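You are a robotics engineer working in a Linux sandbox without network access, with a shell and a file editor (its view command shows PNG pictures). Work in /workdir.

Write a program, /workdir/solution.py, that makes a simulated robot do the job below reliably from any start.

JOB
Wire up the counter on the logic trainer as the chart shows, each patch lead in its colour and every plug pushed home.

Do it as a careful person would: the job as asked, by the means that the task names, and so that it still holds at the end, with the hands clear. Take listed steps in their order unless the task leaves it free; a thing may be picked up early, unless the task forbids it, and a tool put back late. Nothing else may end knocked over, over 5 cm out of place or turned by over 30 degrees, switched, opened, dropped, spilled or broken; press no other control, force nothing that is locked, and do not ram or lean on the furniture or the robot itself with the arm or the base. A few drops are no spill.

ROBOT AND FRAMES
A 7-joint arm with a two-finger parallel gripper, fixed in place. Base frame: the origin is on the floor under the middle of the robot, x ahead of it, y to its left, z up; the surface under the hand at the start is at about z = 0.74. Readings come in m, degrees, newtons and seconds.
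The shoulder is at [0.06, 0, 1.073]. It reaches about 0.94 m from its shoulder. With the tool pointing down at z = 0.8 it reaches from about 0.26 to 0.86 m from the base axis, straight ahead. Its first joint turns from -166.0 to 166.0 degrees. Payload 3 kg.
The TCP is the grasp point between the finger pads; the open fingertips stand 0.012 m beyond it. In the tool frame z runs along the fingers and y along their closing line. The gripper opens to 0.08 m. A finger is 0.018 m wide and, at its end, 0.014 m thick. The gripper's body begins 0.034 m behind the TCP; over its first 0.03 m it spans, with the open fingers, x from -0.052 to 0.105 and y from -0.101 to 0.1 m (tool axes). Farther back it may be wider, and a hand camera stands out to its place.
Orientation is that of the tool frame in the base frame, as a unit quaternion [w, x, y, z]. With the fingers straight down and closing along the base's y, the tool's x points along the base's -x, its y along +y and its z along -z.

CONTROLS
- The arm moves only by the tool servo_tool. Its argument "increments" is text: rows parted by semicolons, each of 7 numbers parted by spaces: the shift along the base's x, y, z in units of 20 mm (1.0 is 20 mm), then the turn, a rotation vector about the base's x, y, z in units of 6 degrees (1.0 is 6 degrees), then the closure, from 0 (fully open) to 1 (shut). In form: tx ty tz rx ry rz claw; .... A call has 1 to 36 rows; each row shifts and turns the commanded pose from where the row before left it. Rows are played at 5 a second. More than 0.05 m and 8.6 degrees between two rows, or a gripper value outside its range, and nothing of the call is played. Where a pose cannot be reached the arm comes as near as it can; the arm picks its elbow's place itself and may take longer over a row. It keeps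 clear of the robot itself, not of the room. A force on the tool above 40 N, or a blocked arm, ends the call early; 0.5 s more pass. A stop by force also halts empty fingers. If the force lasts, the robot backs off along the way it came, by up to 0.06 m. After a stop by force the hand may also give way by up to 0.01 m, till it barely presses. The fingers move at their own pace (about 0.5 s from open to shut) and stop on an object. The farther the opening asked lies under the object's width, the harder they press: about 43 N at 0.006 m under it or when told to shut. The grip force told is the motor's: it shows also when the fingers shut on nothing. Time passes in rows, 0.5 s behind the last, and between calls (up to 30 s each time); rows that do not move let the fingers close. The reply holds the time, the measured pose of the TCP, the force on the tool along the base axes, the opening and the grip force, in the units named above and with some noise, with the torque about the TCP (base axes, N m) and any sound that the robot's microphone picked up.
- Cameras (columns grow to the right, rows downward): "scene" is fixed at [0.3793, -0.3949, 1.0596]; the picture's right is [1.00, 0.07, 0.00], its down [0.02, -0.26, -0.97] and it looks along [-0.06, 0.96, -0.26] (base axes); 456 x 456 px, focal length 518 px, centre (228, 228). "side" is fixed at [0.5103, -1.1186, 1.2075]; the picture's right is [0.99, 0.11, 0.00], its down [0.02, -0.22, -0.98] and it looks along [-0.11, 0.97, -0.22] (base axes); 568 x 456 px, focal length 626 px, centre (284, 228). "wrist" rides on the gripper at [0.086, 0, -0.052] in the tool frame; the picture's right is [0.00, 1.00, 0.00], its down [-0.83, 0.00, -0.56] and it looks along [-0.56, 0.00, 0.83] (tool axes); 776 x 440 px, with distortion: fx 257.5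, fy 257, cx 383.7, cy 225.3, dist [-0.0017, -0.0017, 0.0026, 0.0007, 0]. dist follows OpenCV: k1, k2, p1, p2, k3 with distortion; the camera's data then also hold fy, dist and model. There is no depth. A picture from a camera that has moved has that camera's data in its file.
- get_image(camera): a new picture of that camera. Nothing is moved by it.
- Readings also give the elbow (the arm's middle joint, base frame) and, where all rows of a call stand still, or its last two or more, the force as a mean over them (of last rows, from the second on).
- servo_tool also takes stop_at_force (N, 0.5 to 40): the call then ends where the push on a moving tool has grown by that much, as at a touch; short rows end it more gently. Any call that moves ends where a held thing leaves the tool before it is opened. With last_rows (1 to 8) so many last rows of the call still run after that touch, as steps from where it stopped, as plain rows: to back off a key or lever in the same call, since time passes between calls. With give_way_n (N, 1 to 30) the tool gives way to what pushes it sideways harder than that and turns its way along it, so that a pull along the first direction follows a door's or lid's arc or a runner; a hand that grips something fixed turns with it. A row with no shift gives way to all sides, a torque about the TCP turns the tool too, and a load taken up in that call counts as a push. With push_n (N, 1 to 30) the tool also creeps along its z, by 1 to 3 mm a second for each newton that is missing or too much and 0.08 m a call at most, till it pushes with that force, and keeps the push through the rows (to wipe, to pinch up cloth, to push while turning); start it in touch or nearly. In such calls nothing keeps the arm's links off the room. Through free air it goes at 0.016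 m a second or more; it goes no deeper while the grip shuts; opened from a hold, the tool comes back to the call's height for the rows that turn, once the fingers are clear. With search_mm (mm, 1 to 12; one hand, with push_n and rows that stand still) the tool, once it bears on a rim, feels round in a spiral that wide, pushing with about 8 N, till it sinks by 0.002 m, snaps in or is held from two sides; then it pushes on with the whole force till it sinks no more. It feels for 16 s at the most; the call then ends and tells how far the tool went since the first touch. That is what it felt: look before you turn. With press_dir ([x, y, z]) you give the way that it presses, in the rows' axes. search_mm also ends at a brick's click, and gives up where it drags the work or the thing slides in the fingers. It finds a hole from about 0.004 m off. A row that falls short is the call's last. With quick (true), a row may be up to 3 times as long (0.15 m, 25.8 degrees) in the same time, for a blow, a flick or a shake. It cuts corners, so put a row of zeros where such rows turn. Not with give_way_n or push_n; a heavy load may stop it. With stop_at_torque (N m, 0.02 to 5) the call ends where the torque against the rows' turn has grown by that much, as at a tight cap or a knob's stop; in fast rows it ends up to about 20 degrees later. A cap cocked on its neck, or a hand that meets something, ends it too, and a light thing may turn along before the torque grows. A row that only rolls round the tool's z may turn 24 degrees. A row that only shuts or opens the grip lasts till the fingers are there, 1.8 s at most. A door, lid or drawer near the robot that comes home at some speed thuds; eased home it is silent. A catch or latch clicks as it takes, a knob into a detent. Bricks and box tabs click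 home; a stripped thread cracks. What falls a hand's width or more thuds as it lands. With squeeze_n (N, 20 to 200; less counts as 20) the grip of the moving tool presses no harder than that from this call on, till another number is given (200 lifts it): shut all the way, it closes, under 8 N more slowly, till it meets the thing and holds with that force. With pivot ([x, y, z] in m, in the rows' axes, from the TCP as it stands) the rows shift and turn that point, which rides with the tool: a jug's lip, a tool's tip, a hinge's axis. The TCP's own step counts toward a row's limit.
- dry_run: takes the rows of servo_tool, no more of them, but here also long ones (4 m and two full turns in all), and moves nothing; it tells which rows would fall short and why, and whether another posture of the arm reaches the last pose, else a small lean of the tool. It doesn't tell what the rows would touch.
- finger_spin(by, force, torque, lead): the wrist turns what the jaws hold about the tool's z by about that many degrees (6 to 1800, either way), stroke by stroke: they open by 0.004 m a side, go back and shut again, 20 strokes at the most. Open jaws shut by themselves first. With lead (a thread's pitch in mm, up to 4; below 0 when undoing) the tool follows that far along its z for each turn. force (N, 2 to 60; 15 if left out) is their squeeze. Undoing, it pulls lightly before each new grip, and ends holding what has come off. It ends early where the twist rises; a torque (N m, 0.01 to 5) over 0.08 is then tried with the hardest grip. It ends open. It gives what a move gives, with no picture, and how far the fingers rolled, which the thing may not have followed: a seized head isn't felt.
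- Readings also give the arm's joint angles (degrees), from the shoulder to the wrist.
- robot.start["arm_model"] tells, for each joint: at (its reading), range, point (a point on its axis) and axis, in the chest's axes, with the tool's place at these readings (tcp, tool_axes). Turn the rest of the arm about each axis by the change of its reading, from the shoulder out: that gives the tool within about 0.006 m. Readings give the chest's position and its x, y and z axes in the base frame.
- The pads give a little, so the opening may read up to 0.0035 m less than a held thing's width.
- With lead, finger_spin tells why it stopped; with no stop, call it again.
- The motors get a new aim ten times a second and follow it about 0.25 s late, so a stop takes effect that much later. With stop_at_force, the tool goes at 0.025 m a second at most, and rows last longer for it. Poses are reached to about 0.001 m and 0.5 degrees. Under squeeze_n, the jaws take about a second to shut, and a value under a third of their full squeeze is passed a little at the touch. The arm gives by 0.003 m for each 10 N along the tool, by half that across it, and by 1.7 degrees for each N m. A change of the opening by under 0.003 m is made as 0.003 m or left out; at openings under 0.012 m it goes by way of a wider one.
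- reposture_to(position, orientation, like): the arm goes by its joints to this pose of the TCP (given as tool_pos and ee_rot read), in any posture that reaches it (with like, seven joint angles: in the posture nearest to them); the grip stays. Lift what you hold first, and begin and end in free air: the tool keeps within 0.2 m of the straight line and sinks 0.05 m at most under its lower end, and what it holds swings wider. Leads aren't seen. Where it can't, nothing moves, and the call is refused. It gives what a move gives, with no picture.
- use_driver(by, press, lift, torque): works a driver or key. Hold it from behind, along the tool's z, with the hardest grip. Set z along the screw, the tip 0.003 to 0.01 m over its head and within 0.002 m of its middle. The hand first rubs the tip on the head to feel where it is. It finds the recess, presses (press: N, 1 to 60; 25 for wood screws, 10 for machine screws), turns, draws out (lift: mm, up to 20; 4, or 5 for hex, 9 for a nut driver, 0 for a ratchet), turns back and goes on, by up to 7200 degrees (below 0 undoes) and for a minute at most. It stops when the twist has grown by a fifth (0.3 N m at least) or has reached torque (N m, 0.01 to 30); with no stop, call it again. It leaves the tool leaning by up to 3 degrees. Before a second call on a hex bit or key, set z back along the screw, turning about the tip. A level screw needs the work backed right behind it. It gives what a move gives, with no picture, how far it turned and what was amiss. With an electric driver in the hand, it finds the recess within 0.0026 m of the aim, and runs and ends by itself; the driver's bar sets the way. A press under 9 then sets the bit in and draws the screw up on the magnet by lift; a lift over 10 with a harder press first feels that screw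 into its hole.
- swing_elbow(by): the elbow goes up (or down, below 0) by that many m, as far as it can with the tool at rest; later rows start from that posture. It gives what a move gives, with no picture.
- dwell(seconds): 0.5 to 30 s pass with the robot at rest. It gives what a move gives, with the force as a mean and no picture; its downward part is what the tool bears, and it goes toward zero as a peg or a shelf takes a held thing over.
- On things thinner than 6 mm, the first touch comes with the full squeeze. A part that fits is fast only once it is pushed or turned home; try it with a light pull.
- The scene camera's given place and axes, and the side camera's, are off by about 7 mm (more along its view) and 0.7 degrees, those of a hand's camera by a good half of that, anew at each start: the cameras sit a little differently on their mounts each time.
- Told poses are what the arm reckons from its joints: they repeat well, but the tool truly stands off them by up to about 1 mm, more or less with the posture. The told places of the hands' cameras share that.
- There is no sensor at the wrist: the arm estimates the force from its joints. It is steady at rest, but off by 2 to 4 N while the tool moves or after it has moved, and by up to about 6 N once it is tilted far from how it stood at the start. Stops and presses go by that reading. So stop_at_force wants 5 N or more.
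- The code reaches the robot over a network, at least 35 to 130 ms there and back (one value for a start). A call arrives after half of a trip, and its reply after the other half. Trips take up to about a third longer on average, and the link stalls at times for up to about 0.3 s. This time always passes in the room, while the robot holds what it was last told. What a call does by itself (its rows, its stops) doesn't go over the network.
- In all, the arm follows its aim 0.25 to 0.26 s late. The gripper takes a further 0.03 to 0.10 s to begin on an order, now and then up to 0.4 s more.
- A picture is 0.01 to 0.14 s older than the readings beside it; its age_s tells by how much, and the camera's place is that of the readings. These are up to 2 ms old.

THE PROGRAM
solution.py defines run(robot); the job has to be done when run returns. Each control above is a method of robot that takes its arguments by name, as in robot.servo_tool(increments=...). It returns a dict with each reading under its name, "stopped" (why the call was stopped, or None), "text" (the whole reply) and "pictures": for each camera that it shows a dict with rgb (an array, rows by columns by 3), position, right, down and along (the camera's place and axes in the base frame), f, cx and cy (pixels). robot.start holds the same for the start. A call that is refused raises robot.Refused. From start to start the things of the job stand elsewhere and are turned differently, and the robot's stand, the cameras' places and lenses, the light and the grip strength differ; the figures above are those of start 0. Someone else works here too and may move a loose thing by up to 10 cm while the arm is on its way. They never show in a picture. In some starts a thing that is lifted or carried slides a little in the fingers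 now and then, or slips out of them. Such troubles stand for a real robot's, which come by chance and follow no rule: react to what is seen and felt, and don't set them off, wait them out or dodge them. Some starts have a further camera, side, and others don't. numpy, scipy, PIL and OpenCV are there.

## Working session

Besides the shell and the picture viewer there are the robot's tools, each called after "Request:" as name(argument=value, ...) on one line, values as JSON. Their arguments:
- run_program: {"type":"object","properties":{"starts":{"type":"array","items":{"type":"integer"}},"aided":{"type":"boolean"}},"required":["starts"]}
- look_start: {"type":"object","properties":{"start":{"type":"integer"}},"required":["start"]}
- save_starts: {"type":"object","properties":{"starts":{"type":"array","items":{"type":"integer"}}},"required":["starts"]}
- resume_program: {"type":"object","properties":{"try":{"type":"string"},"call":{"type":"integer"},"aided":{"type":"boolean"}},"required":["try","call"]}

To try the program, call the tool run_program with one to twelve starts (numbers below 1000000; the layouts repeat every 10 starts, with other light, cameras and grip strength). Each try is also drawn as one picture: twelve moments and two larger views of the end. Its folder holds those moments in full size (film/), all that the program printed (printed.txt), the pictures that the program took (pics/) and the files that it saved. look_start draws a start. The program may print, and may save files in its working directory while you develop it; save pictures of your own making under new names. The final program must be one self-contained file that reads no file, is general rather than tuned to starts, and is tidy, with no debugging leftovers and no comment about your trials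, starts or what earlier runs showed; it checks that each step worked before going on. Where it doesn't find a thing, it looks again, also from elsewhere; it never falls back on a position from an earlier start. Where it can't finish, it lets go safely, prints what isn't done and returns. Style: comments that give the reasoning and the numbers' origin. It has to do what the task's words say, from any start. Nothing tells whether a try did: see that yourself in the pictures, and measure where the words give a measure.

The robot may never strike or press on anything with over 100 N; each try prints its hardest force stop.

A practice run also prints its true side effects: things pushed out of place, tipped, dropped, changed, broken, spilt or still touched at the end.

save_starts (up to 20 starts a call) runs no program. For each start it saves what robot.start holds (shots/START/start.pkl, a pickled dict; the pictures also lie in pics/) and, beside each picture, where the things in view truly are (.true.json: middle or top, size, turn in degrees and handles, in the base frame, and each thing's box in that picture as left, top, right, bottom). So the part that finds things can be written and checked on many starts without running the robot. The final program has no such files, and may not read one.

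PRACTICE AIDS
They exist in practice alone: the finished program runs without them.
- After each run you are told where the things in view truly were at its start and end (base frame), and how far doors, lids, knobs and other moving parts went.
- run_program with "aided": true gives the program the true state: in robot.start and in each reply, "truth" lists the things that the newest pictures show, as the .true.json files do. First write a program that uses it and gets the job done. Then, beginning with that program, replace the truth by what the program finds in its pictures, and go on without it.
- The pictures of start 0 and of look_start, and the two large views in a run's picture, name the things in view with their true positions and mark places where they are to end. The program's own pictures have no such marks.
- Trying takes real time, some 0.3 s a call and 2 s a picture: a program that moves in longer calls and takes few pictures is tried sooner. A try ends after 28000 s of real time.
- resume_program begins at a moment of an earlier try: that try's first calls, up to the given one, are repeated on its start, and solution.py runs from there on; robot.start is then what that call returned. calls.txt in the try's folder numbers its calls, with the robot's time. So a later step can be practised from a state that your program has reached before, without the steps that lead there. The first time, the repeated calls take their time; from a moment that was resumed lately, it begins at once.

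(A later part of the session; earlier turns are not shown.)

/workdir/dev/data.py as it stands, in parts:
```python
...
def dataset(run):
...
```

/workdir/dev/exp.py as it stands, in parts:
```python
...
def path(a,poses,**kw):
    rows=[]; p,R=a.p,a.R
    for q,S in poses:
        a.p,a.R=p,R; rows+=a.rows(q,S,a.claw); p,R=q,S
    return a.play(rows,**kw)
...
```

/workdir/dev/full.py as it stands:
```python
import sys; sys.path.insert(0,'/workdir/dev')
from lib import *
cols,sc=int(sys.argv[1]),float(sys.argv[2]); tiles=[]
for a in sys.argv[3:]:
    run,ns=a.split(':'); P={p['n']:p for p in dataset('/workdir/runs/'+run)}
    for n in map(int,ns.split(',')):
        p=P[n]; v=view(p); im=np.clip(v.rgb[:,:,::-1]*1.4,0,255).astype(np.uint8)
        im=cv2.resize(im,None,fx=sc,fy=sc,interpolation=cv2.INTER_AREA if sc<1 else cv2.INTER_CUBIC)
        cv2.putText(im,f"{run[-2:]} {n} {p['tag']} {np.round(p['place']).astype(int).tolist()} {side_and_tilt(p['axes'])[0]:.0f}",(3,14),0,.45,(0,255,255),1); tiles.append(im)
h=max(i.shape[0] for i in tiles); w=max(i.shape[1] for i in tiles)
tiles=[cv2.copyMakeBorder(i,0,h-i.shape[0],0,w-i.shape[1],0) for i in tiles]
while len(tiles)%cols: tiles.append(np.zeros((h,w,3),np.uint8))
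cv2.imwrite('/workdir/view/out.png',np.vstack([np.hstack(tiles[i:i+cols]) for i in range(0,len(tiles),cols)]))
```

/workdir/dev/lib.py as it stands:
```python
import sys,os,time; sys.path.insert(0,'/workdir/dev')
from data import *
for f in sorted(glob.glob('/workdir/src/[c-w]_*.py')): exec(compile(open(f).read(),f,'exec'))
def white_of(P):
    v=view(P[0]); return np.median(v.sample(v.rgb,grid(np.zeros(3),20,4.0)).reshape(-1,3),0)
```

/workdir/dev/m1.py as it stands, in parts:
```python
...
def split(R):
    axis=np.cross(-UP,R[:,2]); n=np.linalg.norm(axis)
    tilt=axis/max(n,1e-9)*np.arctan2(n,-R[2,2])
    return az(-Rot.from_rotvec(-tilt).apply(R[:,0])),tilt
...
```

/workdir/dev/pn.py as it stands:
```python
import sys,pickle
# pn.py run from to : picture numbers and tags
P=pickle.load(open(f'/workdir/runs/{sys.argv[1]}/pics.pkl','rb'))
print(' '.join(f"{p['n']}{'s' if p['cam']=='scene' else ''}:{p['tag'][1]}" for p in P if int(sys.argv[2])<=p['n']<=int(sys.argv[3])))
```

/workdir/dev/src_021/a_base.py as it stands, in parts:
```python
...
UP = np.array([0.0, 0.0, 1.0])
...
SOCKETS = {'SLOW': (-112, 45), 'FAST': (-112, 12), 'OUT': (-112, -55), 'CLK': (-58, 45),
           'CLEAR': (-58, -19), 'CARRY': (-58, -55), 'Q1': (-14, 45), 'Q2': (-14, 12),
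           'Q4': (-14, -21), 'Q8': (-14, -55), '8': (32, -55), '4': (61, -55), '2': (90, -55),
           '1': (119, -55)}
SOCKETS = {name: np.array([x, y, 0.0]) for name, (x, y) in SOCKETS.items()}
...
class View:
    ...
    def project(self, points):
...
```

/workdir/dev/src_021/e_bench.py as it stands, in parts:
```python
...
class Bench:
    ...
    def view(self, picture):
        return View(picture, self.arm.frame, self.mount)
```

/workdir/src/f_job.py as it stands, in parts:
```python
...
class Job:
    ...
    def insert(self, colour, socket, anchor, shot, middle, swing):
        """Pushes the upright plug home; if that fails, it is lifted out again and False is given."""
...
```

```bash
cd /workdir; for s in 60 61 62; do echo "=== $s"; grep -n -B6 -A4 'passed its limit' runs/021_start$s/log.txt | cut -c1-210 | sed -e 's/ q \[[^]]*\]//' | head -24; done; echo; n=$(grep -n '## trainer slid' runs/021_start61/log.txt | head -1 | cut -d: -f1); sed -n "$((n-22)),$((n+3))p" runs/021_start61/log.txt | cut -c1-200 | sed -e 's/ q \[[^]]*\]//'
```

```text
=== 60
494-  399 serv 761.0 [94.0, -58.8, 40.7] -45 4 F [-1.2, -1.5, 0.3] w 10.5 2616s {'stop_at_force': 7} {'stopped': "stopped in row 13: the force on the tool changed by as much as wa
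495-   felt (0, 0) depth 5.4 hand [-0.2, -0.8, 5.4]
496-  400 serv 763.0 [94.1, -58.5, 37.6] -45 4 F [-2.2, -2.9, 10.9] w 10.5 2626s {'push_n': 12, 'give_way_n': 2, 'press_dir': [0, 0, -1]} 
497-   pushed 12 0  depth 8.5 F [-0.3, 3.5, -10.9]
498-  401 serv 765.0 [94.0, -58.0, 35.6] -45 4 F [0.4, -4.5, 25.2] w 10.5 2637s {'push_n': 24, 'give_way_n': 3, 'press_dir': [0, 0, -1]} 
499-   pushed 24 0  depth 10.5 F [1.6, 3.0, -25.4]
500:  402 serv 766.1 [94.2, -58.6, 31.8] -45 4 F [-0.7, -2.0, 5.1] w 10.5 2644s {'push_n': 29, 'give_way_n': 3, 'press_dir': [0, 0, -1]} {'stopped': 'stopped in row 3: the force o
501-   pushed 29 0 snap depth 14.3 F [0.5, 1.9, -5.1]
502-## in snap c [-4.1, -0.4, 21.0] tilt 5 | [([91, -55, 11], -78, 89), ([-13, 12, 11], 0, 90)]
503-  404 serv 766.9 [94.2, -58.6, 31.8] -45 4 F [-0.6, 0.5, -2.5] w 10.5 2650s  
504-  405 serv 767.7 [94.2, -58.7, 31.8] -45 4 F [-0.5, -0.4, -3.3] w 10.5 2656s  
=== 61
516-   touch [-1.8, 0.1, 20.4] side 0 ring [0.4, -0.2, 0.0]
517-  425 serv 803.1 [-56.0, 43.8, 56.0] 0 0 F [0.1, 0.8, -1.4] w 10.6 2836s  
518-  426 serv 806.6 [-56.0, 44.3, 38.2] 0 0 F [-2.3, 1.6, -5.4] w 10.6 2853s {'stop_at_force': 7} {'stopped': "stopped in row 14: the force on the tool changed by as much as was a
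519-   felt (0, 0) depth 6.7 hand [-0.2, 0.6, 6.7]
520-  427 serv 808.6 [-56.6, 45.4, 36.2] 0 1 F [0.8, 0.4, 11.4] w 10.6 2862s {'push_n': 12, 'give_way_n': 2, 'press_dir': [0, 0, -1]} 
521-   pushed 12 0  depth 8.7 F [0.7, -0.5, -11.4]
522:  428 serv 810.0 [-56.4, 45.0, 30.9] 0 1 F [0.2, -2.6, 0.4] w 10.6 2869s {'push_n': 24, 'give_way_n': 3, 'press_dir': [0, 0, -1]} {'stopped': 'stopped in row 5: the force on th
523-   pushed 24 0 snap depth 14.0 F [0.2, 2.6, -0.4]
524-## in snap c [-2.5, 0.7, 20.4] tilt 2 | [([-180, -9, -25], -111, 18), ([-59, 45, 11], -14, 89)]
525-  430 serv 811.0 [-56.4, 45.0, 30.9] 0 1 F [0.1, -2.2, 0.6] w 10.6 2873s  
526-  431 serv 811.7 [-56.4, 45.0, 30.9] 0 1 F [-0.1, -2.1, 0.6] w 10.6 2875s  
=== 62
1094-   touch [-2.4, -0.3, 20.2] side -30 ring [0.1, -0.1, 0.0]
1095-  974 serv 1919.1 [-56.1, -19.2, 55.4] -31 0 F [0.6, -0.1, 1.5] w 10.5 6260s  
1096-  975 serv 1922.4 [-56.9, -19.4, 36.7] -31 0 F [1.0, -2.1, 4.0] w 10.5 6276s {'stop_at_force': 7} 
1097-   felt (0, 0) depth 8.0 hand [-1.5, -0.5, 8.0]
1098-  976 serv 1924.4 [-57.2, -19.4, 35.5] -31 0 F [1.5, -2.2, 11.6] w 10.5 6283s {'push_n': 12, 'give_way_n': 2, 'press_dir': [0, 0, -1]} 
1099-   pushed 12 0  depth 9.2 F [2.4, 1.0, -11.6]
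1100:  977 serv 1925.6 [-56.8, -19.2, 30.7] -31 1 F [0.6, -0.2, 0.6] w 10.5 6289s {'push_n': 24, 'give_way_n': 3, 'press_dir': [0, 0, -1]} {'stopped': 'stopped in row 4: the forc
1101-   pushed 24 0 snap depth 14.0 F [0.7, -0.1, -0.6]
1102-## in snap c [-3.2, -0.7, 20.5] tilt 1 | [([-59, -18, 10], -38, 89), ([-227, -16, -24], -118, 23)]
1103-  979 serv 1926.6 [-56.8, -19.2, 30.7] -31 1 F [1.0, -0.4, 0.4] w 10.5 6293s  
1104-  980 serv 1927.4 [-56.8, -19.2, 30.7] -31 1 F [1.1, -0.6, 0.2] w 10.5 6295s  

   plugs black [(0.81, [-181, -75, -29], -114, 3), (0.65, [-212, -62, -27], -108, -10), (0.36, [-210, -69, -12], -170, 66)]
  200 repo 393.0 [-135.3, -84.8, 111.1] -114 0 F [0.1, 1.5, -1.9] w 17.9 1204s  
  202 serv 394.4 [-171.4, -53.6, 54.7] -114 0 F [0.5, 0.6, -0.5] w 23.9 1206s  
   plugs black [(0.89, [-180, -75, -29], -113, 2), (0.76, [-213, -61, -29], -113, 2), (0.5, [-180, -79, -19], -125, 36)]
## grasp [-176.5, -66.2, -20.5] 3.15 -113.0 0.0 24 -10 crowd 0
## table c [24.6, -0.2, 83.1] tilt 90 | [([-214, -62, -28], -113, 0), ([-181, -76, -28], -113, 0)]
  204 serv 397.6 [-176.5, -65.9, -8.5] -113 0 F [-0.1, 1.3, 0.7] w 23.9 1213s  
  205 serv 398.8 [-176.8, -65.9, -19.8] -113 0 F [-1.0, 1.3, -0.3] w 23.9 1214s {'stop_at_force': 8} 
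  206 serv 400.2 [-176.6, -65.9, -20.0] -113 0 F [-1.0, 0.6, -1.7] w 10.8 1218s {'squeeze_n': 20} 
  207 serv 401.8 [-175.8, -65.6, 67.8] -114 0 F [0.5, 3.7, -5.4] w 10.8 1228s  
  208 serv 405.7 [-176.4, -66.8, 387.2] -114 0 F [-0.2, -1.3, -3.0] w 10.8 1245s  
  209 serv 409.3 [93.3, -139.6, 385.1] -175 0 F [0.5, 1.0, 0.4] w 10.8 1256s  
## hang c [10.6, -0.0, 7.5] tilt 107 | [([111, -120, 102], 82, 77), ([83, -141, 378], -173, -17)]
  211 serv 414.6 [-59.7, -154.3, 149.7] -175 0 F [-0.6, 0.7, -0.5] w 10.8 1272s  
## laid c [10.7, 0.3, 7.1] tilt 107 | [([124, -137, -25], 34, 18), ([-70, -155, 143], -173, -17)]
  213 serv 417.6 [-120.4, -159.4, 34.0] -175 30 F [-1.2, 0.5, 1.4] w 10.8 1281s  
  214 serv 420.4 [-118.8, -160.0, -9.4] -175 30 F [-2.0, 3.2, 5.0] w 10.8 1288s {'stop_at_force': 6} 
  215 serv 421.4 [-118.3, -160.1, -10.1] -175 30 F [-1.2, 1.7, 1.3] w 25.8 1292s  
  216 serv 428.6 [-118.8, -160.4, 152.1] -175 30 F [-1.9, 0.8, 2.5] w 25.8 1301s {'stop_at_force': 9} 
## put c [-72.9, -2.0, 166.3] tilt 61 | [([109, -107, -25], 61, 18), ([-138, -164, -28], -161, 0)]
## ===== red Q1 0
  218 repo 430.8 [-285.9, -161.8, 164.8] -90 0 F [0.7, -0.6, -3.1] w 25.8 1305s  
## trainer slid [-6.1, -21.4, 0.0] 9.37 0.75
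  220 serv 432.5 [-176.7, -132.9, 164.9] -90 0 F [0.1, 0.2, -0.1] w 25.8 1308s  
  222 serv 433.8 [-232.4, -197.8, 150.5] -90 0 F [1.2, 1.1, 0.2] w 25.8 1310s  
   plugs red [(0.96, [-260, -87, -28], -117, -2), (0.96, [-291, -70, -28], -118, -2)]
```

```bash
cd /workdir; python3 dev/pn.py 021_start57 85 120; python3 dev/pn.py 021_start61 85 120; n=$(grep -n '## ===== green Q4 1' runs/021_start57/log.txt | cut -d: -f1); sed -n "$((n+30)),+24p" runs/021_start57/log.txt | cut -c1-170 | sed -e 's/ q \[[^]]*\]//';  n=$(grep -n '## ===== green Q4 1' runs/021_start61/log.txt | cut -d: -f1); sed -n "$((n+32)),+22p" runs/021_start61/log.txt | cut -c1-170 | sed -e 's/ q \[[^]]*\]//'
```

```text
88:before 95:upright 97:upright 100:hover 104:touch 114:in 119s:up
90:upright 92:upright 95:hover 99:touch 103:in 108s:up 110:find 112:find 114:find 116:near 118:near
## swing 0.0
## upright c [-2.8, -0.8, 16.1] tilt 0 | [([60, -55, 12], 33, 89), ([123, -110, 74], 0, 90)]
  98 serv 209.7 [92.5, -82.1, 209.3] -120 0 F [1.2, -0.7, -0.1] w 10.8 652s  
  99 serv 213.8 [-14.9, -23.1, 55.1] -120 0 F [-0.5, -0.2, 2.3] w 10.8 667s  
   track [0.3, 0.3, 0.0] 0.0 0.9
## hover c [-1.6, 0.5, 15.9] tilt 0 | [([60, -56, 12], 0, 90), ([-15, -22, 39], 0, 90)]
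  101 serv 215.2 [-18.5, -28.8, 59.0] -120 0 F [-0.4, 0.6, 0.8] w 10.8 672s  
  102 serv 218.3 [-18.7, -28.0, 42.6] -120 0 F [0.8, -0.5, 1.8] w 10.8 683s {'stop_at_force': 7} {'stopped': "stopped in row 13: the forc
  103 serv 219.5 [-18.9, -28.0, 50.7] -120 0 F [-0.2, -0.6, -0.9] w 10.8 687s  
   track [-0.3, 0.0, 0.0] 0.0 0.9
   touch [-2.4, 0.1, 18.1] side -120 ring [-0.2, 0.1, 0.0]
  105 serv 221.2 [-15.4, -23.0, 53.4] -120 0 F [-0.5, -1.4, 0.9] w 10.8 693s  
  106 serv 224.4 [-15.4, -22.9, 39.5] -120 0 F [-0.1, -1.1, 3.8] w 10.8 705s {'stop_at_force': 7} {'stopped': "stopped in row 13: the for
   felt (0, 0) depth 3.1 hand [-0.0, 0.2, 3.1]
  107 serv 226.4 [-15.6, -22.3, 34.1] -119 1 F [-1.3, -1.1, 11.1] w 10.8 713s {'push_n': 12, 'give_way_n': 2, 'press_dir': [0, 0, -1]} 
   pushed 12 0  depth 8.5 F [1.5, 0.4, -11.1]
  108 serv 228.4 [-15.3, -21.8, 32.4] -119 1 F [0.2, -2.3, 24.3] w 10.8 718s {'push_n': 24, 'give_way_n': 3, 'press_dir': [0, 0, -1]} 
   pushed 24 0  depth 10.2 F [1.7, -1.7, -24.3]
  109 serv 230.4 [-15.0, -21.8, 28.7] -119 1 F [1.9, -2.9, 29.4] w 11.0 725s {'push_n': 29, 'give_way_n': 3, 'press_dir': [0, 0, -1]} 
   pushed 29 0  depth 13.9 F [1.2, -3.6, -29.4]
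  110 serv 231.6 [-15.0, -21.8, 28.2] -119 1 F [2.6, -4.9, 35.4] w 11.0 727s  
  111 serv 232.5 [-15.0, -22.9, 28.4] -119 1 F [-2.3, 4.0, 4.4] w 11.0 730s  {'heard': 'snap'}
  112 serv 233.5 [-15.0, -24.1, 28.4] -120 1 F [0.9, 12.4, 1.5] w 11.0 734s  
  113 serv 235.5 [-15.7, -23.5, 27.8] -120 1 F [2.5, -3.2, 30.5] w 11.0 741s {'push_n': 29, 'give_way_n': 3, 'press_dir': [0, 0, -1]} 
   pushed 29 3.5 snap depth 14.8 F [1.3, -4.4, -30.4]
  93 serv 197.2 [93.5, -82.5, 208.5] -120 4 F [0.3, 1.8, -0.5] w 10.8 593s  
  94 serv 201.2 [-14.8, -24.3, 56.5] -120 4 F [-0.3, -0.4, -0.2] w 10.8 604s  
   track [0.0, 0.8, 0.0] 0.0 0.97
## hover c [-2.0, 0.6, 18.2] tilt 6 | [([-13, -22, 39], -151, 88), ([61, -56, 11], 48, 89)]
  96 serv 202.8 [-18.9, -29.9, 60.0] -120 4 F [-0.3, 0.5, -0.5] w 10.8 609s  
  97 serv 206.4 [-18.6, -30.0, 43.2] -120 4 F [-0.4, 0.4, -1.7] w 10.9 620s {'stop_at_force': 7} {'stopped': "stopped in row 15: the forc
  98 serv 207.6 [-18.7, -30.0, 50.4] -120 4 F [0.1, 0.8, -1.1] w 10.9 624s  
   track [-0.1, 0.2, 0.0] 0.0 0.95
   touch [-3.3, 0.3, 18.7] side -120 ring [0.2, -0.1, 0.0]
  100 serv 209.2 [-14.9, -24.6, 53.6] -120 4 F [-0.4, -1.7, -2.0] w 10.9 629s  
  101 serv 211.9 [-15.4, -24.3, 41.1] -120 4 F [-1.2, -1.5, -1.3] w 10.9 638s {'stop_at_force': 7} {'stopped': "stopped in row 11: the fo
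   felt (0, 0) depth 2.1 hand [0.2, 0.2, 2.1]
  102 serv 213.9 [-15.8, -23.6, 30.5] -120 4 F [1.4, -0.9, 8.7] w 10.8 645s {'push_n': 12, 'give_way_n': 2, 'press_dir': [0, 0, -1]} {'he
   pushed 12 0 snap depth 12.7 F [-0.6, -1.7, -8.7]
## in snap c [-1.9, -0.2, 18.0] tilt 6 | [([-14, -21, 13], -152, 88), ([61, -56, 11], 0, 90)]
  104 serv 214.8 [-15.6, -23.7, 30.8] -120 4 F [-0.6, 0.3, 3.1] w 10.8 649s  
  105 serv 215.6 [-15.5, -24.0, 30.9] -120 4 F [-1.4, 4.4, 0.4] w 10.8 651s  
   sprang 0.5 [-1.4, 4.4, 0.4]
  106 serv 216.6 [-15.2, -24.2, 30.4] -120 4 F [-1.0, -1.7, 1.8] w 17.8 653s  
  107 serv 221.9 [-14.8, -24.3, 150.6] -120 4 F [-0.1, -0.9, -2.9] w 17.8 661s {'stop_at_force': 9} 
## up c [5.9, 2.0, 137.9] tilt 5 | [([-14, -22, 13], -151, 89), ([61, -56, 11], 0, 90)]
## ===== blue 8 0
  109 repo 223.7 [15.4, -175.4, 164.9] -90 0 F [-0.6, 1.2, -1.0] w 17.8 664s  
```

```bash
cd /workdir; python3 dev/pn.py 021_start61 190 225; python3 dev/full.py 3 0.8 021_start61:108,203,210,212,217,219
```

```text
192s:up 195:find 197:find 199:find 201:near 203:near 210s:hang 212s:laid 217s:put 219:find 221:find 223:find 225:near
```

View /workdir/view/out.png

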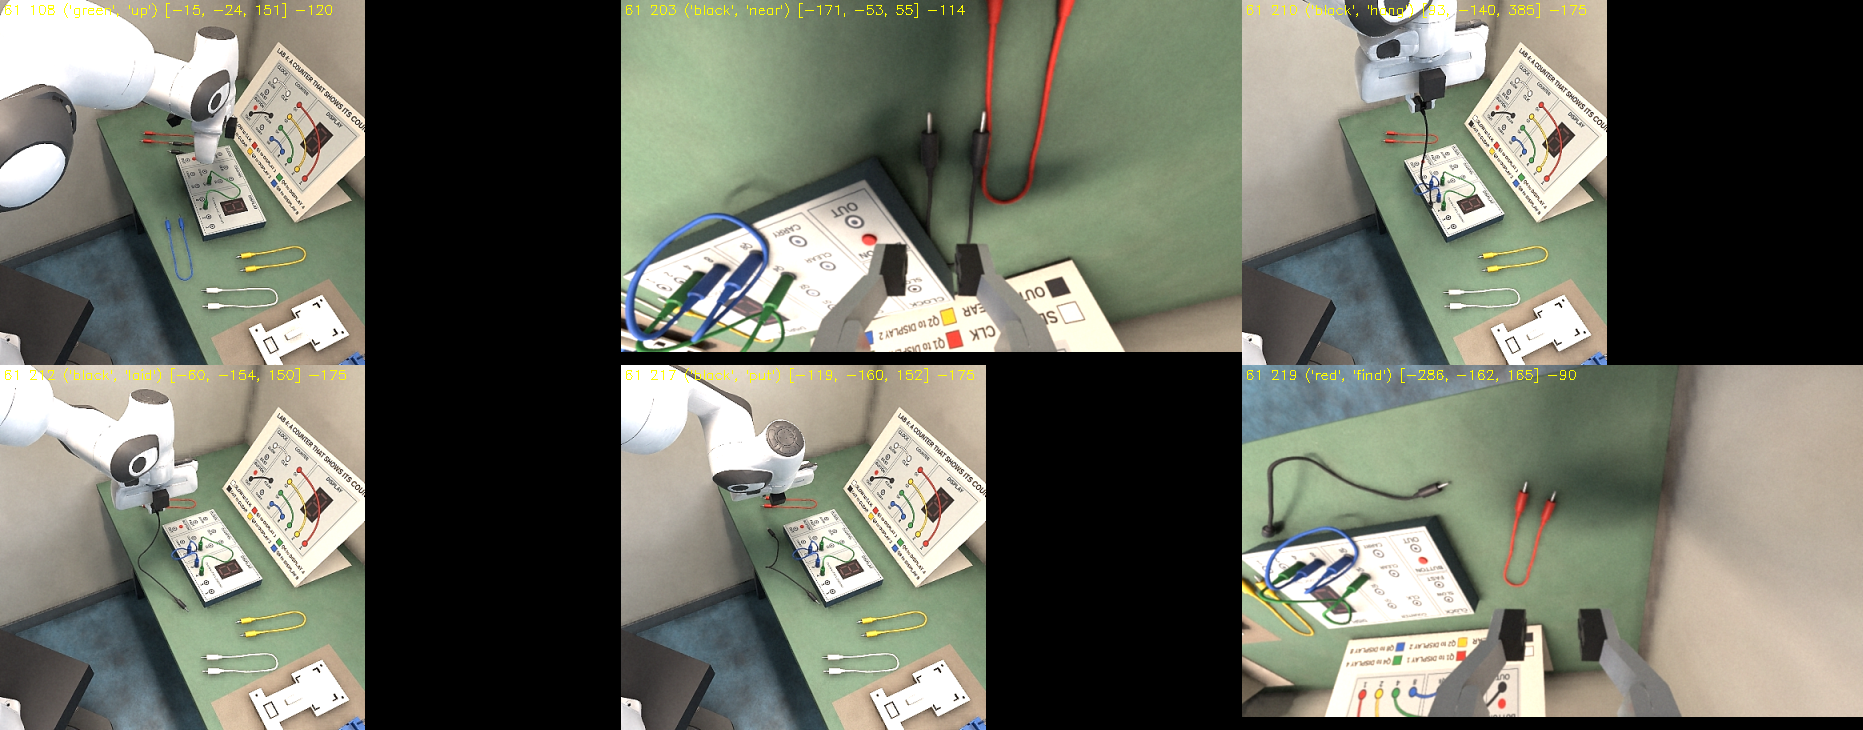

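```bash
cd /workdir; cat > dev/zoom.py <<'E'
import sys; sys.path.insert(0,'/workdir/dev')
from lib import *
# zoom.py cols SOCKET half run:n,n  : crops round a socket
cols,sock,half=int(sys.argv[1]),sys.argv[2],int(sys.argv[3]); tiles=[]
for a in sys.argv[4:]:
    run,ns=a.split(':'); P={p['n']:p for p in dataset('/workdir/runs/'+run)}
    for n in map(int,ns.split(',')):
        p=P[n]; v=view(p); im=np.clip(v.rgb[:,:,::-1]*1.4,0,255).astype(np.uint8)
        c=v.project(SOCKETS[sock]+8*UP); im=cv2.getRectSubPix(im,(2*half,2*half),(float(c[0]),float(c[1]))); im=cv2.resize(im,(400,400),interpolation=cv2.INTER_CUBIC)
        cv2.putText(im,f"{run[-2:]} {n} {p['tag']} {np.round(p['place']).astype(int).tolist()}",(3,14),0,.45,(0,255,255),1); tiles.append(im)
while len(tiles)%cols: tiles.append(tiles[0]*0)
cv2.imwrite('/workdir/view/out.png',np.vstack([np.hstack(tiles[i:i+cols]) for i in range(0,len(tiles),cols)]))
E
python3 dev/pn.py 021_start57 119 150; python3 dev/pn.py 021_start61 119 160;  python3 dev/zoom.py 4 Q4 70 021_start57:100,104,114,121 021_start61:95,99,103,112
```

```text
119s:up 121:find 123:find 125:find 127:near 129:near 136s:hang 138s:laid 140:before 147:upright 149:hover
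125s:hang 127s:laid 129:before 136:upright 138:hover 142:touch 146:in 151s:up 153:find 155:find 157:find 159:near
```

View /workdir/view/out.png

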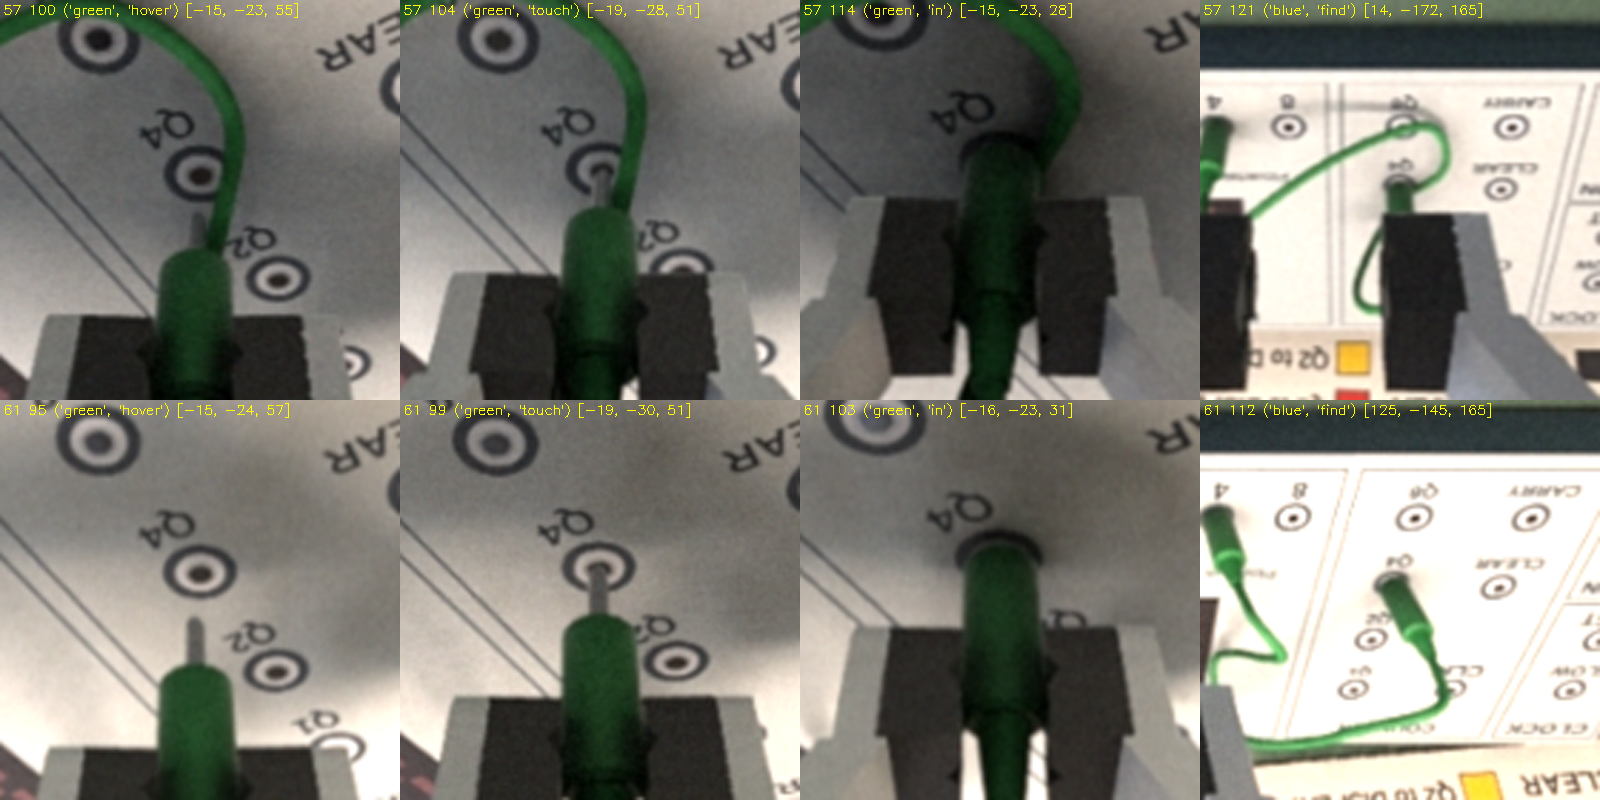

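```bash
cd /workdir; f(){ n=$(grep -n "$2" runs/$1/log.txt | head -1 | cut -d: -f1); sed -n "$((n+$3)),+$4p" runs/$1/log.txt | sed -e 's/ q \[[^]]*\]//' -e "s/{'stopped': .stopped in row \([0-9]*\).*/STOP\1/" -e "s/, 'press_dir': \[0, 0, -1\]//" -e 's/ [0-9]*s / /' | cut -c1-170; }; f 021_start56 '## ===== yellow 2 1' 8 112
```

```text
## grasp [-185.5, -28.4, -14.2] 1.11 -128.0 0.0 24 -10 crowd 0
## table c [22.4, -0.7, 86.6] tilt 72 | [([-189, -35, -26], -137, 18), ([-13, 12, 10], 0, 90)]
  359 serv 671.6 [-186.5, -28.5, -0.9] -128 0 F [-0.3, -1.4, 0.3] w 23.8  
  360 serv 672.8 [-184.7, -28.8, -14.9] -129 0 F [-0.2, -0.5, 0.2] w 23.8 {'stop_at_force': 8} 
  361 serv 674.0 [-184.9, -28.9, -14.9] -129 0 F [-0.3, -0.7, 0.3] w 11.0 {'squeeze_n': 20} 
  362 serv 675.5 [-185.7, -28.2, 70.1] -128 0 F [0.2, -1.0, -0.1] w 11.0  
  363 serv 676.5 [-185.4, -29.0, 113.8] -128 0 F [1.0, -0.5, -0.8] w 11.0  
  364 serv 682.6 [-86.6, -133.0, 114.7] 90 0 F [-1.7, -1.1, 0.0] w 11.0  
  365 serv 683.6 [-85.7, -133.0, 69.8] 90 0 F [-0.9, -1.5, 0.2] w 11.0  
   track [0.2, -0.1, 0.0] 0.0 0.69
   seen 0.92 prior 77.61 beta 79.61 c [9.9, 0.7, 9.6] lane [-86.0, -85.0, 0.0]
## before c [8.7, 0.9, 11.5] tilt 72 | [([-85, -126, 58], 82, 18), ([-14, 12, 10], 0, 90)]
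  367 serv 685.4 [-86.0, -119.2, 7.4] 90 12 F [-0.7, -1.5, 1.0] w 11.0  
  368 serv 689.6 [-85.8, -86.9, 30.9] 90 0 F [-0.5, -1.4, 0.7] w 11.3  
  369 serv 690.8 [-85.7, -86.8, 30.8] 90 0 F [-0.6, -1.3, 0.6] w 11.0 {'squeeze_n': 200} 
  370 serv 692.2 [-86.5, -96.0, 15.5] 90 0 F [-0.7, -0.5, 0.2] w 11.0  
  371 serv 698.3 [-86.4, -85.4, 16.1] 90 0 F [-0.2, -1.7, 0.2] w 11.0 {'stop_at_force': 8} STOP28
  372 serv 700.0 [-85.5, -105.3, 75.4] 90 0 F [0.0, 0.2, 0.1] w 11.0  
   track [-0.0, 0.0, 0.0] 0.0 0.71
   flat True [-5.4, 0.6, 20.7] side 90
## upright c [-3.5, 0.5, 19.2] tilt 0 | [([-86, -110, 56], 0, 90), ([-14, 12, 10], 0, 90)]
   swing 14.54
  374 serv 701.5 [-60.7, -105.3, 90.4] 90 0 F [-1.3, -0.1, 0.7] w 11.0  
   track [0.0, 0.1, 0.0] 0.0 0.7
## swing 14.54
## upright c [-3.5, 1.5, 19.2] tilt 0 | [([-60, -110, 71], 0, 90), ([-14, 12, 10], 0, 90)]
  376 serv 704.4 [-84.8, -94.2, 16.1] 90 0 F [-0.0, -0.6, 0.1] w 11.0  
  377 serv 710.5 [-85.0, -85.3, 15.9] 90 1 F [-0.3, 0.1, 0.3] w 11.0 {'stop_at_force': 10} STOP28
  378 serv 712.2 [-84.5, -105.2, 76.4] 90 1 F [-0.3, -1.0, 0.6] w 11.0  
   track [0.1, 0.1, 0.0] 0.0 0.69
   flat True [-5.4, 0.6, 20.7] side 90
## upright c [-3.2, 1.2, 19.0] tilt 1 | [([-84, -109, 57], 56, 89), ([-14, 11, 10], 0, 90)]
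   swing 12.08
  380 serv 713.6 [-59.3, -105.2, 90.8] 90 1 F [-1.1, -0.9, -1.0] w 11.0  
   track [-0.3, 0.1, 0.0] 0.0 0.73
## swing 9.69
## upright c [-4.0, 1.2, 18.4] tilt 0 | [([-58, -110, 72], 56, 89), ([-13, 11, 10], 0, 90)]
  382 serv 721.5 [61.6, -35.5, 190.7] -45 10 F [-0.2, -0.6, 0.5] w 11.0  
  383 serv 723.9 [98.3, -60.1, 58.2] -45 10 F [-0.4, -1.2, 0.0] w 11.0  
   track [0.3, -0.6, 0.0] 0.0 0.77
## hover c [-3.8, -0.1, 20.4] tilt 19 | [([92, -54, 39], -78, 80), ([-13, 13, 10], 0, 90)]
  385 serv 725.2 [93.3, -57.0, 61.6] -45 9 F [-1.0, -1.1, -0.2] w 11.0  
  386 serv 728.9 [93.4, -57.2, 42.8] -45 9 F [0.4, -0.7, 0.7] w 11.0 {'stop_at_force': 7} STOP16
  387 serv 730.0 [93.1, -57.0, 50.6] -45 10 F [-0.1, -0.9, -1.6] w 11.0  
   track [0.3, -0.1, 0.0] 0.0 0.74
   touch [-8.1, 0.3, 18.3] side -45 ring [0.1, -0.1, 0.0]
  389 serv 731.4 [96.9, -59.9, 53.8] -45 9 F [-0.7, -1.2, 0.1] w 11.0  
  390 serv 733.7 [97.0, -60.4, 42.8] -45 9 F [-0.9, -1.2, 0.6] w 11.0 {'stop_at_force': 7} STOP9
   felt (0, 0) depth 0.0 hand [0.7, -0.9, 0.0]
  391 serv 734.9 [98.3, -61.9, 48.2] -45 10 F [-1.2, -0.2, 0.5] w 11.0  
  392 serv 736.9 [97.6, -62.1, 41.8] -45 10 F [-0.7, 0.4, 0.8] w 11.0 {'stop_at_force': 7} STOP7
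   felt (2.5, 0) depth 0.8 hand [2.3, -0.1, 1.0]
  393 serv 738.3 [94.3, -59.1, 47.8] -45 10 F [-0.3, -0.7, 0.7] w 11.0  
  394 serv 740.3 [94.0, -58.8, 42.8] -45 10 F [-0.4, -0.2, 0.3] w 11.0 {'stop_at_force': 7} STOP7
   felt (-2.5, 0) depth -0.4 hand [-2.6, 0.2, 0.0]
  395 serv 741.6 [99.6, -63.4, 48.3] -45 10 F [-2.7, 1.8, -1.3] w 11.0  
  396 serv 743.8 [98.7, -62.9, 40.4] -45 10 F [-2.7, 0.3, 1.3] w 11.0 {'stop_at_force': 7} STOP8
   felt (5, 0) depth 1.8 hand [3.5, -0.3, 2.4]
  397 serv 745.8 [97.8, -62.6, 39.3] -45 9 F [-2.9, -1.1, 12.3] w 11.0 {'push_n': 12, 'give_way_n': 2} 
   pushed 12 0  depth 2.9 F [-3.3, 2.7, -12.0]
  398 serv 746.5 [98.0, -62.6, 39.8] -45 9 F [-2.6, 2.5, 2.3] w 11.0  
  399 serv 748.0 [92.9, -58.1, 47.4] -45 9 F [-0.4, -0.0, -0.1] w 11.0  
  400 serv 749.9 [93.2, -58.1, 42.9] -45 9 F [-0.7, -0.4, 0.7] w 11.0 {'stop_at_force': 7} STOP6
   felt (-5, 0) depth -0.9 hand [-3.7, 0.2, -0.1]
  401 serv 751.0 [94.1, -62.7, 47.7] -45 10 F [-1.7, -1.0, 0.3] w 11.0  
  402 serv 752.9 [94.4, -62.0, 42.6] -45 10 F [0.1, -1.3, 0.5] w 11.0 {'stop_at_force': 7} STOP7
   felt (0, 2.5) depth -0.8 hand [-0.1, 2.1, 0.2]
  403 serv 754.0 [97.4, -59.0, 47.6] -45 10 F [-0.2, -0.9, 0.0] w 11.0  
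  404 serv 756.0 [97.4, -58.7, 42.6] -45 10 F [0.1, -0.3, 1.8] w 11.0 {'stop_at_force': 7} STOP7
   felt (0, -2.5) depth -1.0 hand [-0.3, -2.4, 0.2]
## in  c [-3.0, -0.9, 19.6] tilt 16 | [([93, -53, 24], -79, 83), ([-13, 13, 10], 0, 90)]
  406 serv 756.9 [97.4, -58.8, 42.6] -45 10 F [-0.2, 0.0, 1.0] w 11.0  
  407 serv 757.6 [97.4, -58.8, 43.7] -45 10 F [0.1, 0.3, 0.2] w 11.0  
   sprang 0.67 [0.1, 0.3, 0.2]
  408 serv 759.0 [97.3, -59.3, 73.3] -45 10 F [0.4, -1.3, -0.5] w 11.0  
  409 serv 759.9 [97.2, -59.4, 115.4] -45 10 F [-0.9, -0.7, -0.6] w 11.0  
## TROUBLE yellow 2 it does not go home
  410 serv 767.7 [-133.8, -10.3, 160.8] -169 0 F [-1.2, -1.5, 0.5] w 11.0  
  411 serv 769.6 [-214.7, -25.9, 115.2] -169 0 F [-0.2, 0.1, 0.2] w 11.0  
  412 serv 772.2 [-215.7, -26.0, 34.6] -169 30 F [-0.1, -1.1, 1.5] w 11.0  
  413 serv 774.6 [-215.0, -26.6, 6.6] -169 30 F [-0.6, -1.2, 1.9] w 11.0 {'stop_at_force': 6} STOP10
  414 serv 775.6 [-215.0, -26.6, 6.6] -169 30 F [-0.6, -1.4, 2.1] w 25.8  
  415 serv 782.0 [-214.7, -27.3, 148.4] -169 30 F [-0.4, -1.6, 0.8] w 25.8 {'stop_at_force': 9} 
## put c [-140.9, -12.4, 120.9] tilt 66 | [([-152, -27, -27], -110, 11), ([-14, 12, 10], 0, 90)]
## ===== yellow 2 2
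  417 repo 784.1 [-270.6, -41.7, 165.6] -90 0 F [0.1, -1.3, 0.3] w 25.8  
  419 serv 785.5 [-159.4, -12.2, 164.3] -90 0 F [-1.0, 0.0, 0.6] w 25.8  
  421 serv 786.8 [-215.6, -76.6, 150.4] -90 0 F [-1.1, -1.0, -0.1] w 25.8  
   plugs yellow [(0.77, [-154, -28, -25], 74, 4), (0.5, [-155, -66, -13], 173, 48), (0.39, [-154, -64, -18], -173, -16)]
## TROUBLE yellow the plug lies too near to something
  423 serv 790.3 [-215.6, -76.6, 150.1] -90 0 F [-1.5, -0.8, 0.1] w 25.8  
  424 repo 791.2 [-208.5, -42.9, 164.6] -90 0 F [-0.5, -1.1, -0.1] w 25.8  
  426 serv 792.5 [-98.6, -14.4, 165.2] -90 0 F [-1.2, -1.1, 0.9] w 25.8  
  428 serv 793.8 [-153.2, -77.9, 149.6] -90 0 F [-0.0, -1.0, -0.3] w 25.8  
   plugs yellow [(0.8, [-153, -28, -25], 73, 2), (0.48, [-154, -65, -14], 176, 45), (0.45, [-10, 19, 5], -128, -3)]
## TROUBLE yellow the plug lies too near to something
  430 serv 797.2 [-153.6, -78.1, 149.5] -90 0 F [-0.2, -0.9, -0.3] w 25.8  
  431 repo 800.4 [-13.8, 12.0, 150.5] 0 0 F [-1.2, -1.0, 0.0] w 25.8  
  432 serv 802.3 [-13.7, 11.9, 84.2] 0 0 F [-0.4, 0.7, 0.4] w 18.0  
   track [-0.5, 0.4, 0.0] 0.0 0.64
  434 serv 805.5 [-13.0, 12.8, 28.6] 0 0 F [-0.1, -0.9, 1.6] w 17.7 {'stop_at_force': 8} 
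## unplug pull Q2 0 [-13.0, 12.8, 28.6]
  435 serv 806.4 [-13.0, 12.9, 28.7] 0 0 F [-0.1, -0.2, 2.8] w 11.0 {'squeeze_n': 200} 
  436 serv 811.8 [-12.8, 12.4, 46.1] -1 1 F [-1.0, -1.7, 0.6] w 11.0 {'give_way_n': 3} {'heard': 'pop'}
## pulled [0.2, -0.5, 17.4] [-1.0, -1.7, 0.6] pop
  437 serv 812.7 [-12.9, 12.3, 76.8] -1 1 F [-1.2, -1.1, -0.1] w 11.0  
  438 serv 820.5 [-12.5, 12.2, 256.1] -1 1 F [-0.2, -0.1, -0.4] w 11.0 {'stop_at_force': 7} 
  439 serv 826.2 [-13.0, 12.7, 386.2] 0 1 F [-0.9, 0.3, 0.1] w 11.0 {'stop_at_force': 7} 
  440 serv 827.8 [-12.9, 12.5, 385.2] 0 1 F [-0.8, 0.1, 0.1] w 11.0  
  441 serv 832.4 [-312.6, -84.0, 384.6] 48 0 F [0.1, -0.7, -0.3] w 11.0  
## hang c [-1.4, 0.5, 18.4] tilt 0 | [([-290, -106, 165], -94, 36), ([-313, -85, 366], 0, 90)]
  443 serv 837.6 [-211.6, 32.2, 149.9] 48 0 F [0.8, -0.3, 1.3] w 11.0  
## laid c [-0.2, 0.3, 17.7] tilt 1 | [([-250, -35, -26], -71, 18), ([-211, 32, 132], 38, 89)]
```

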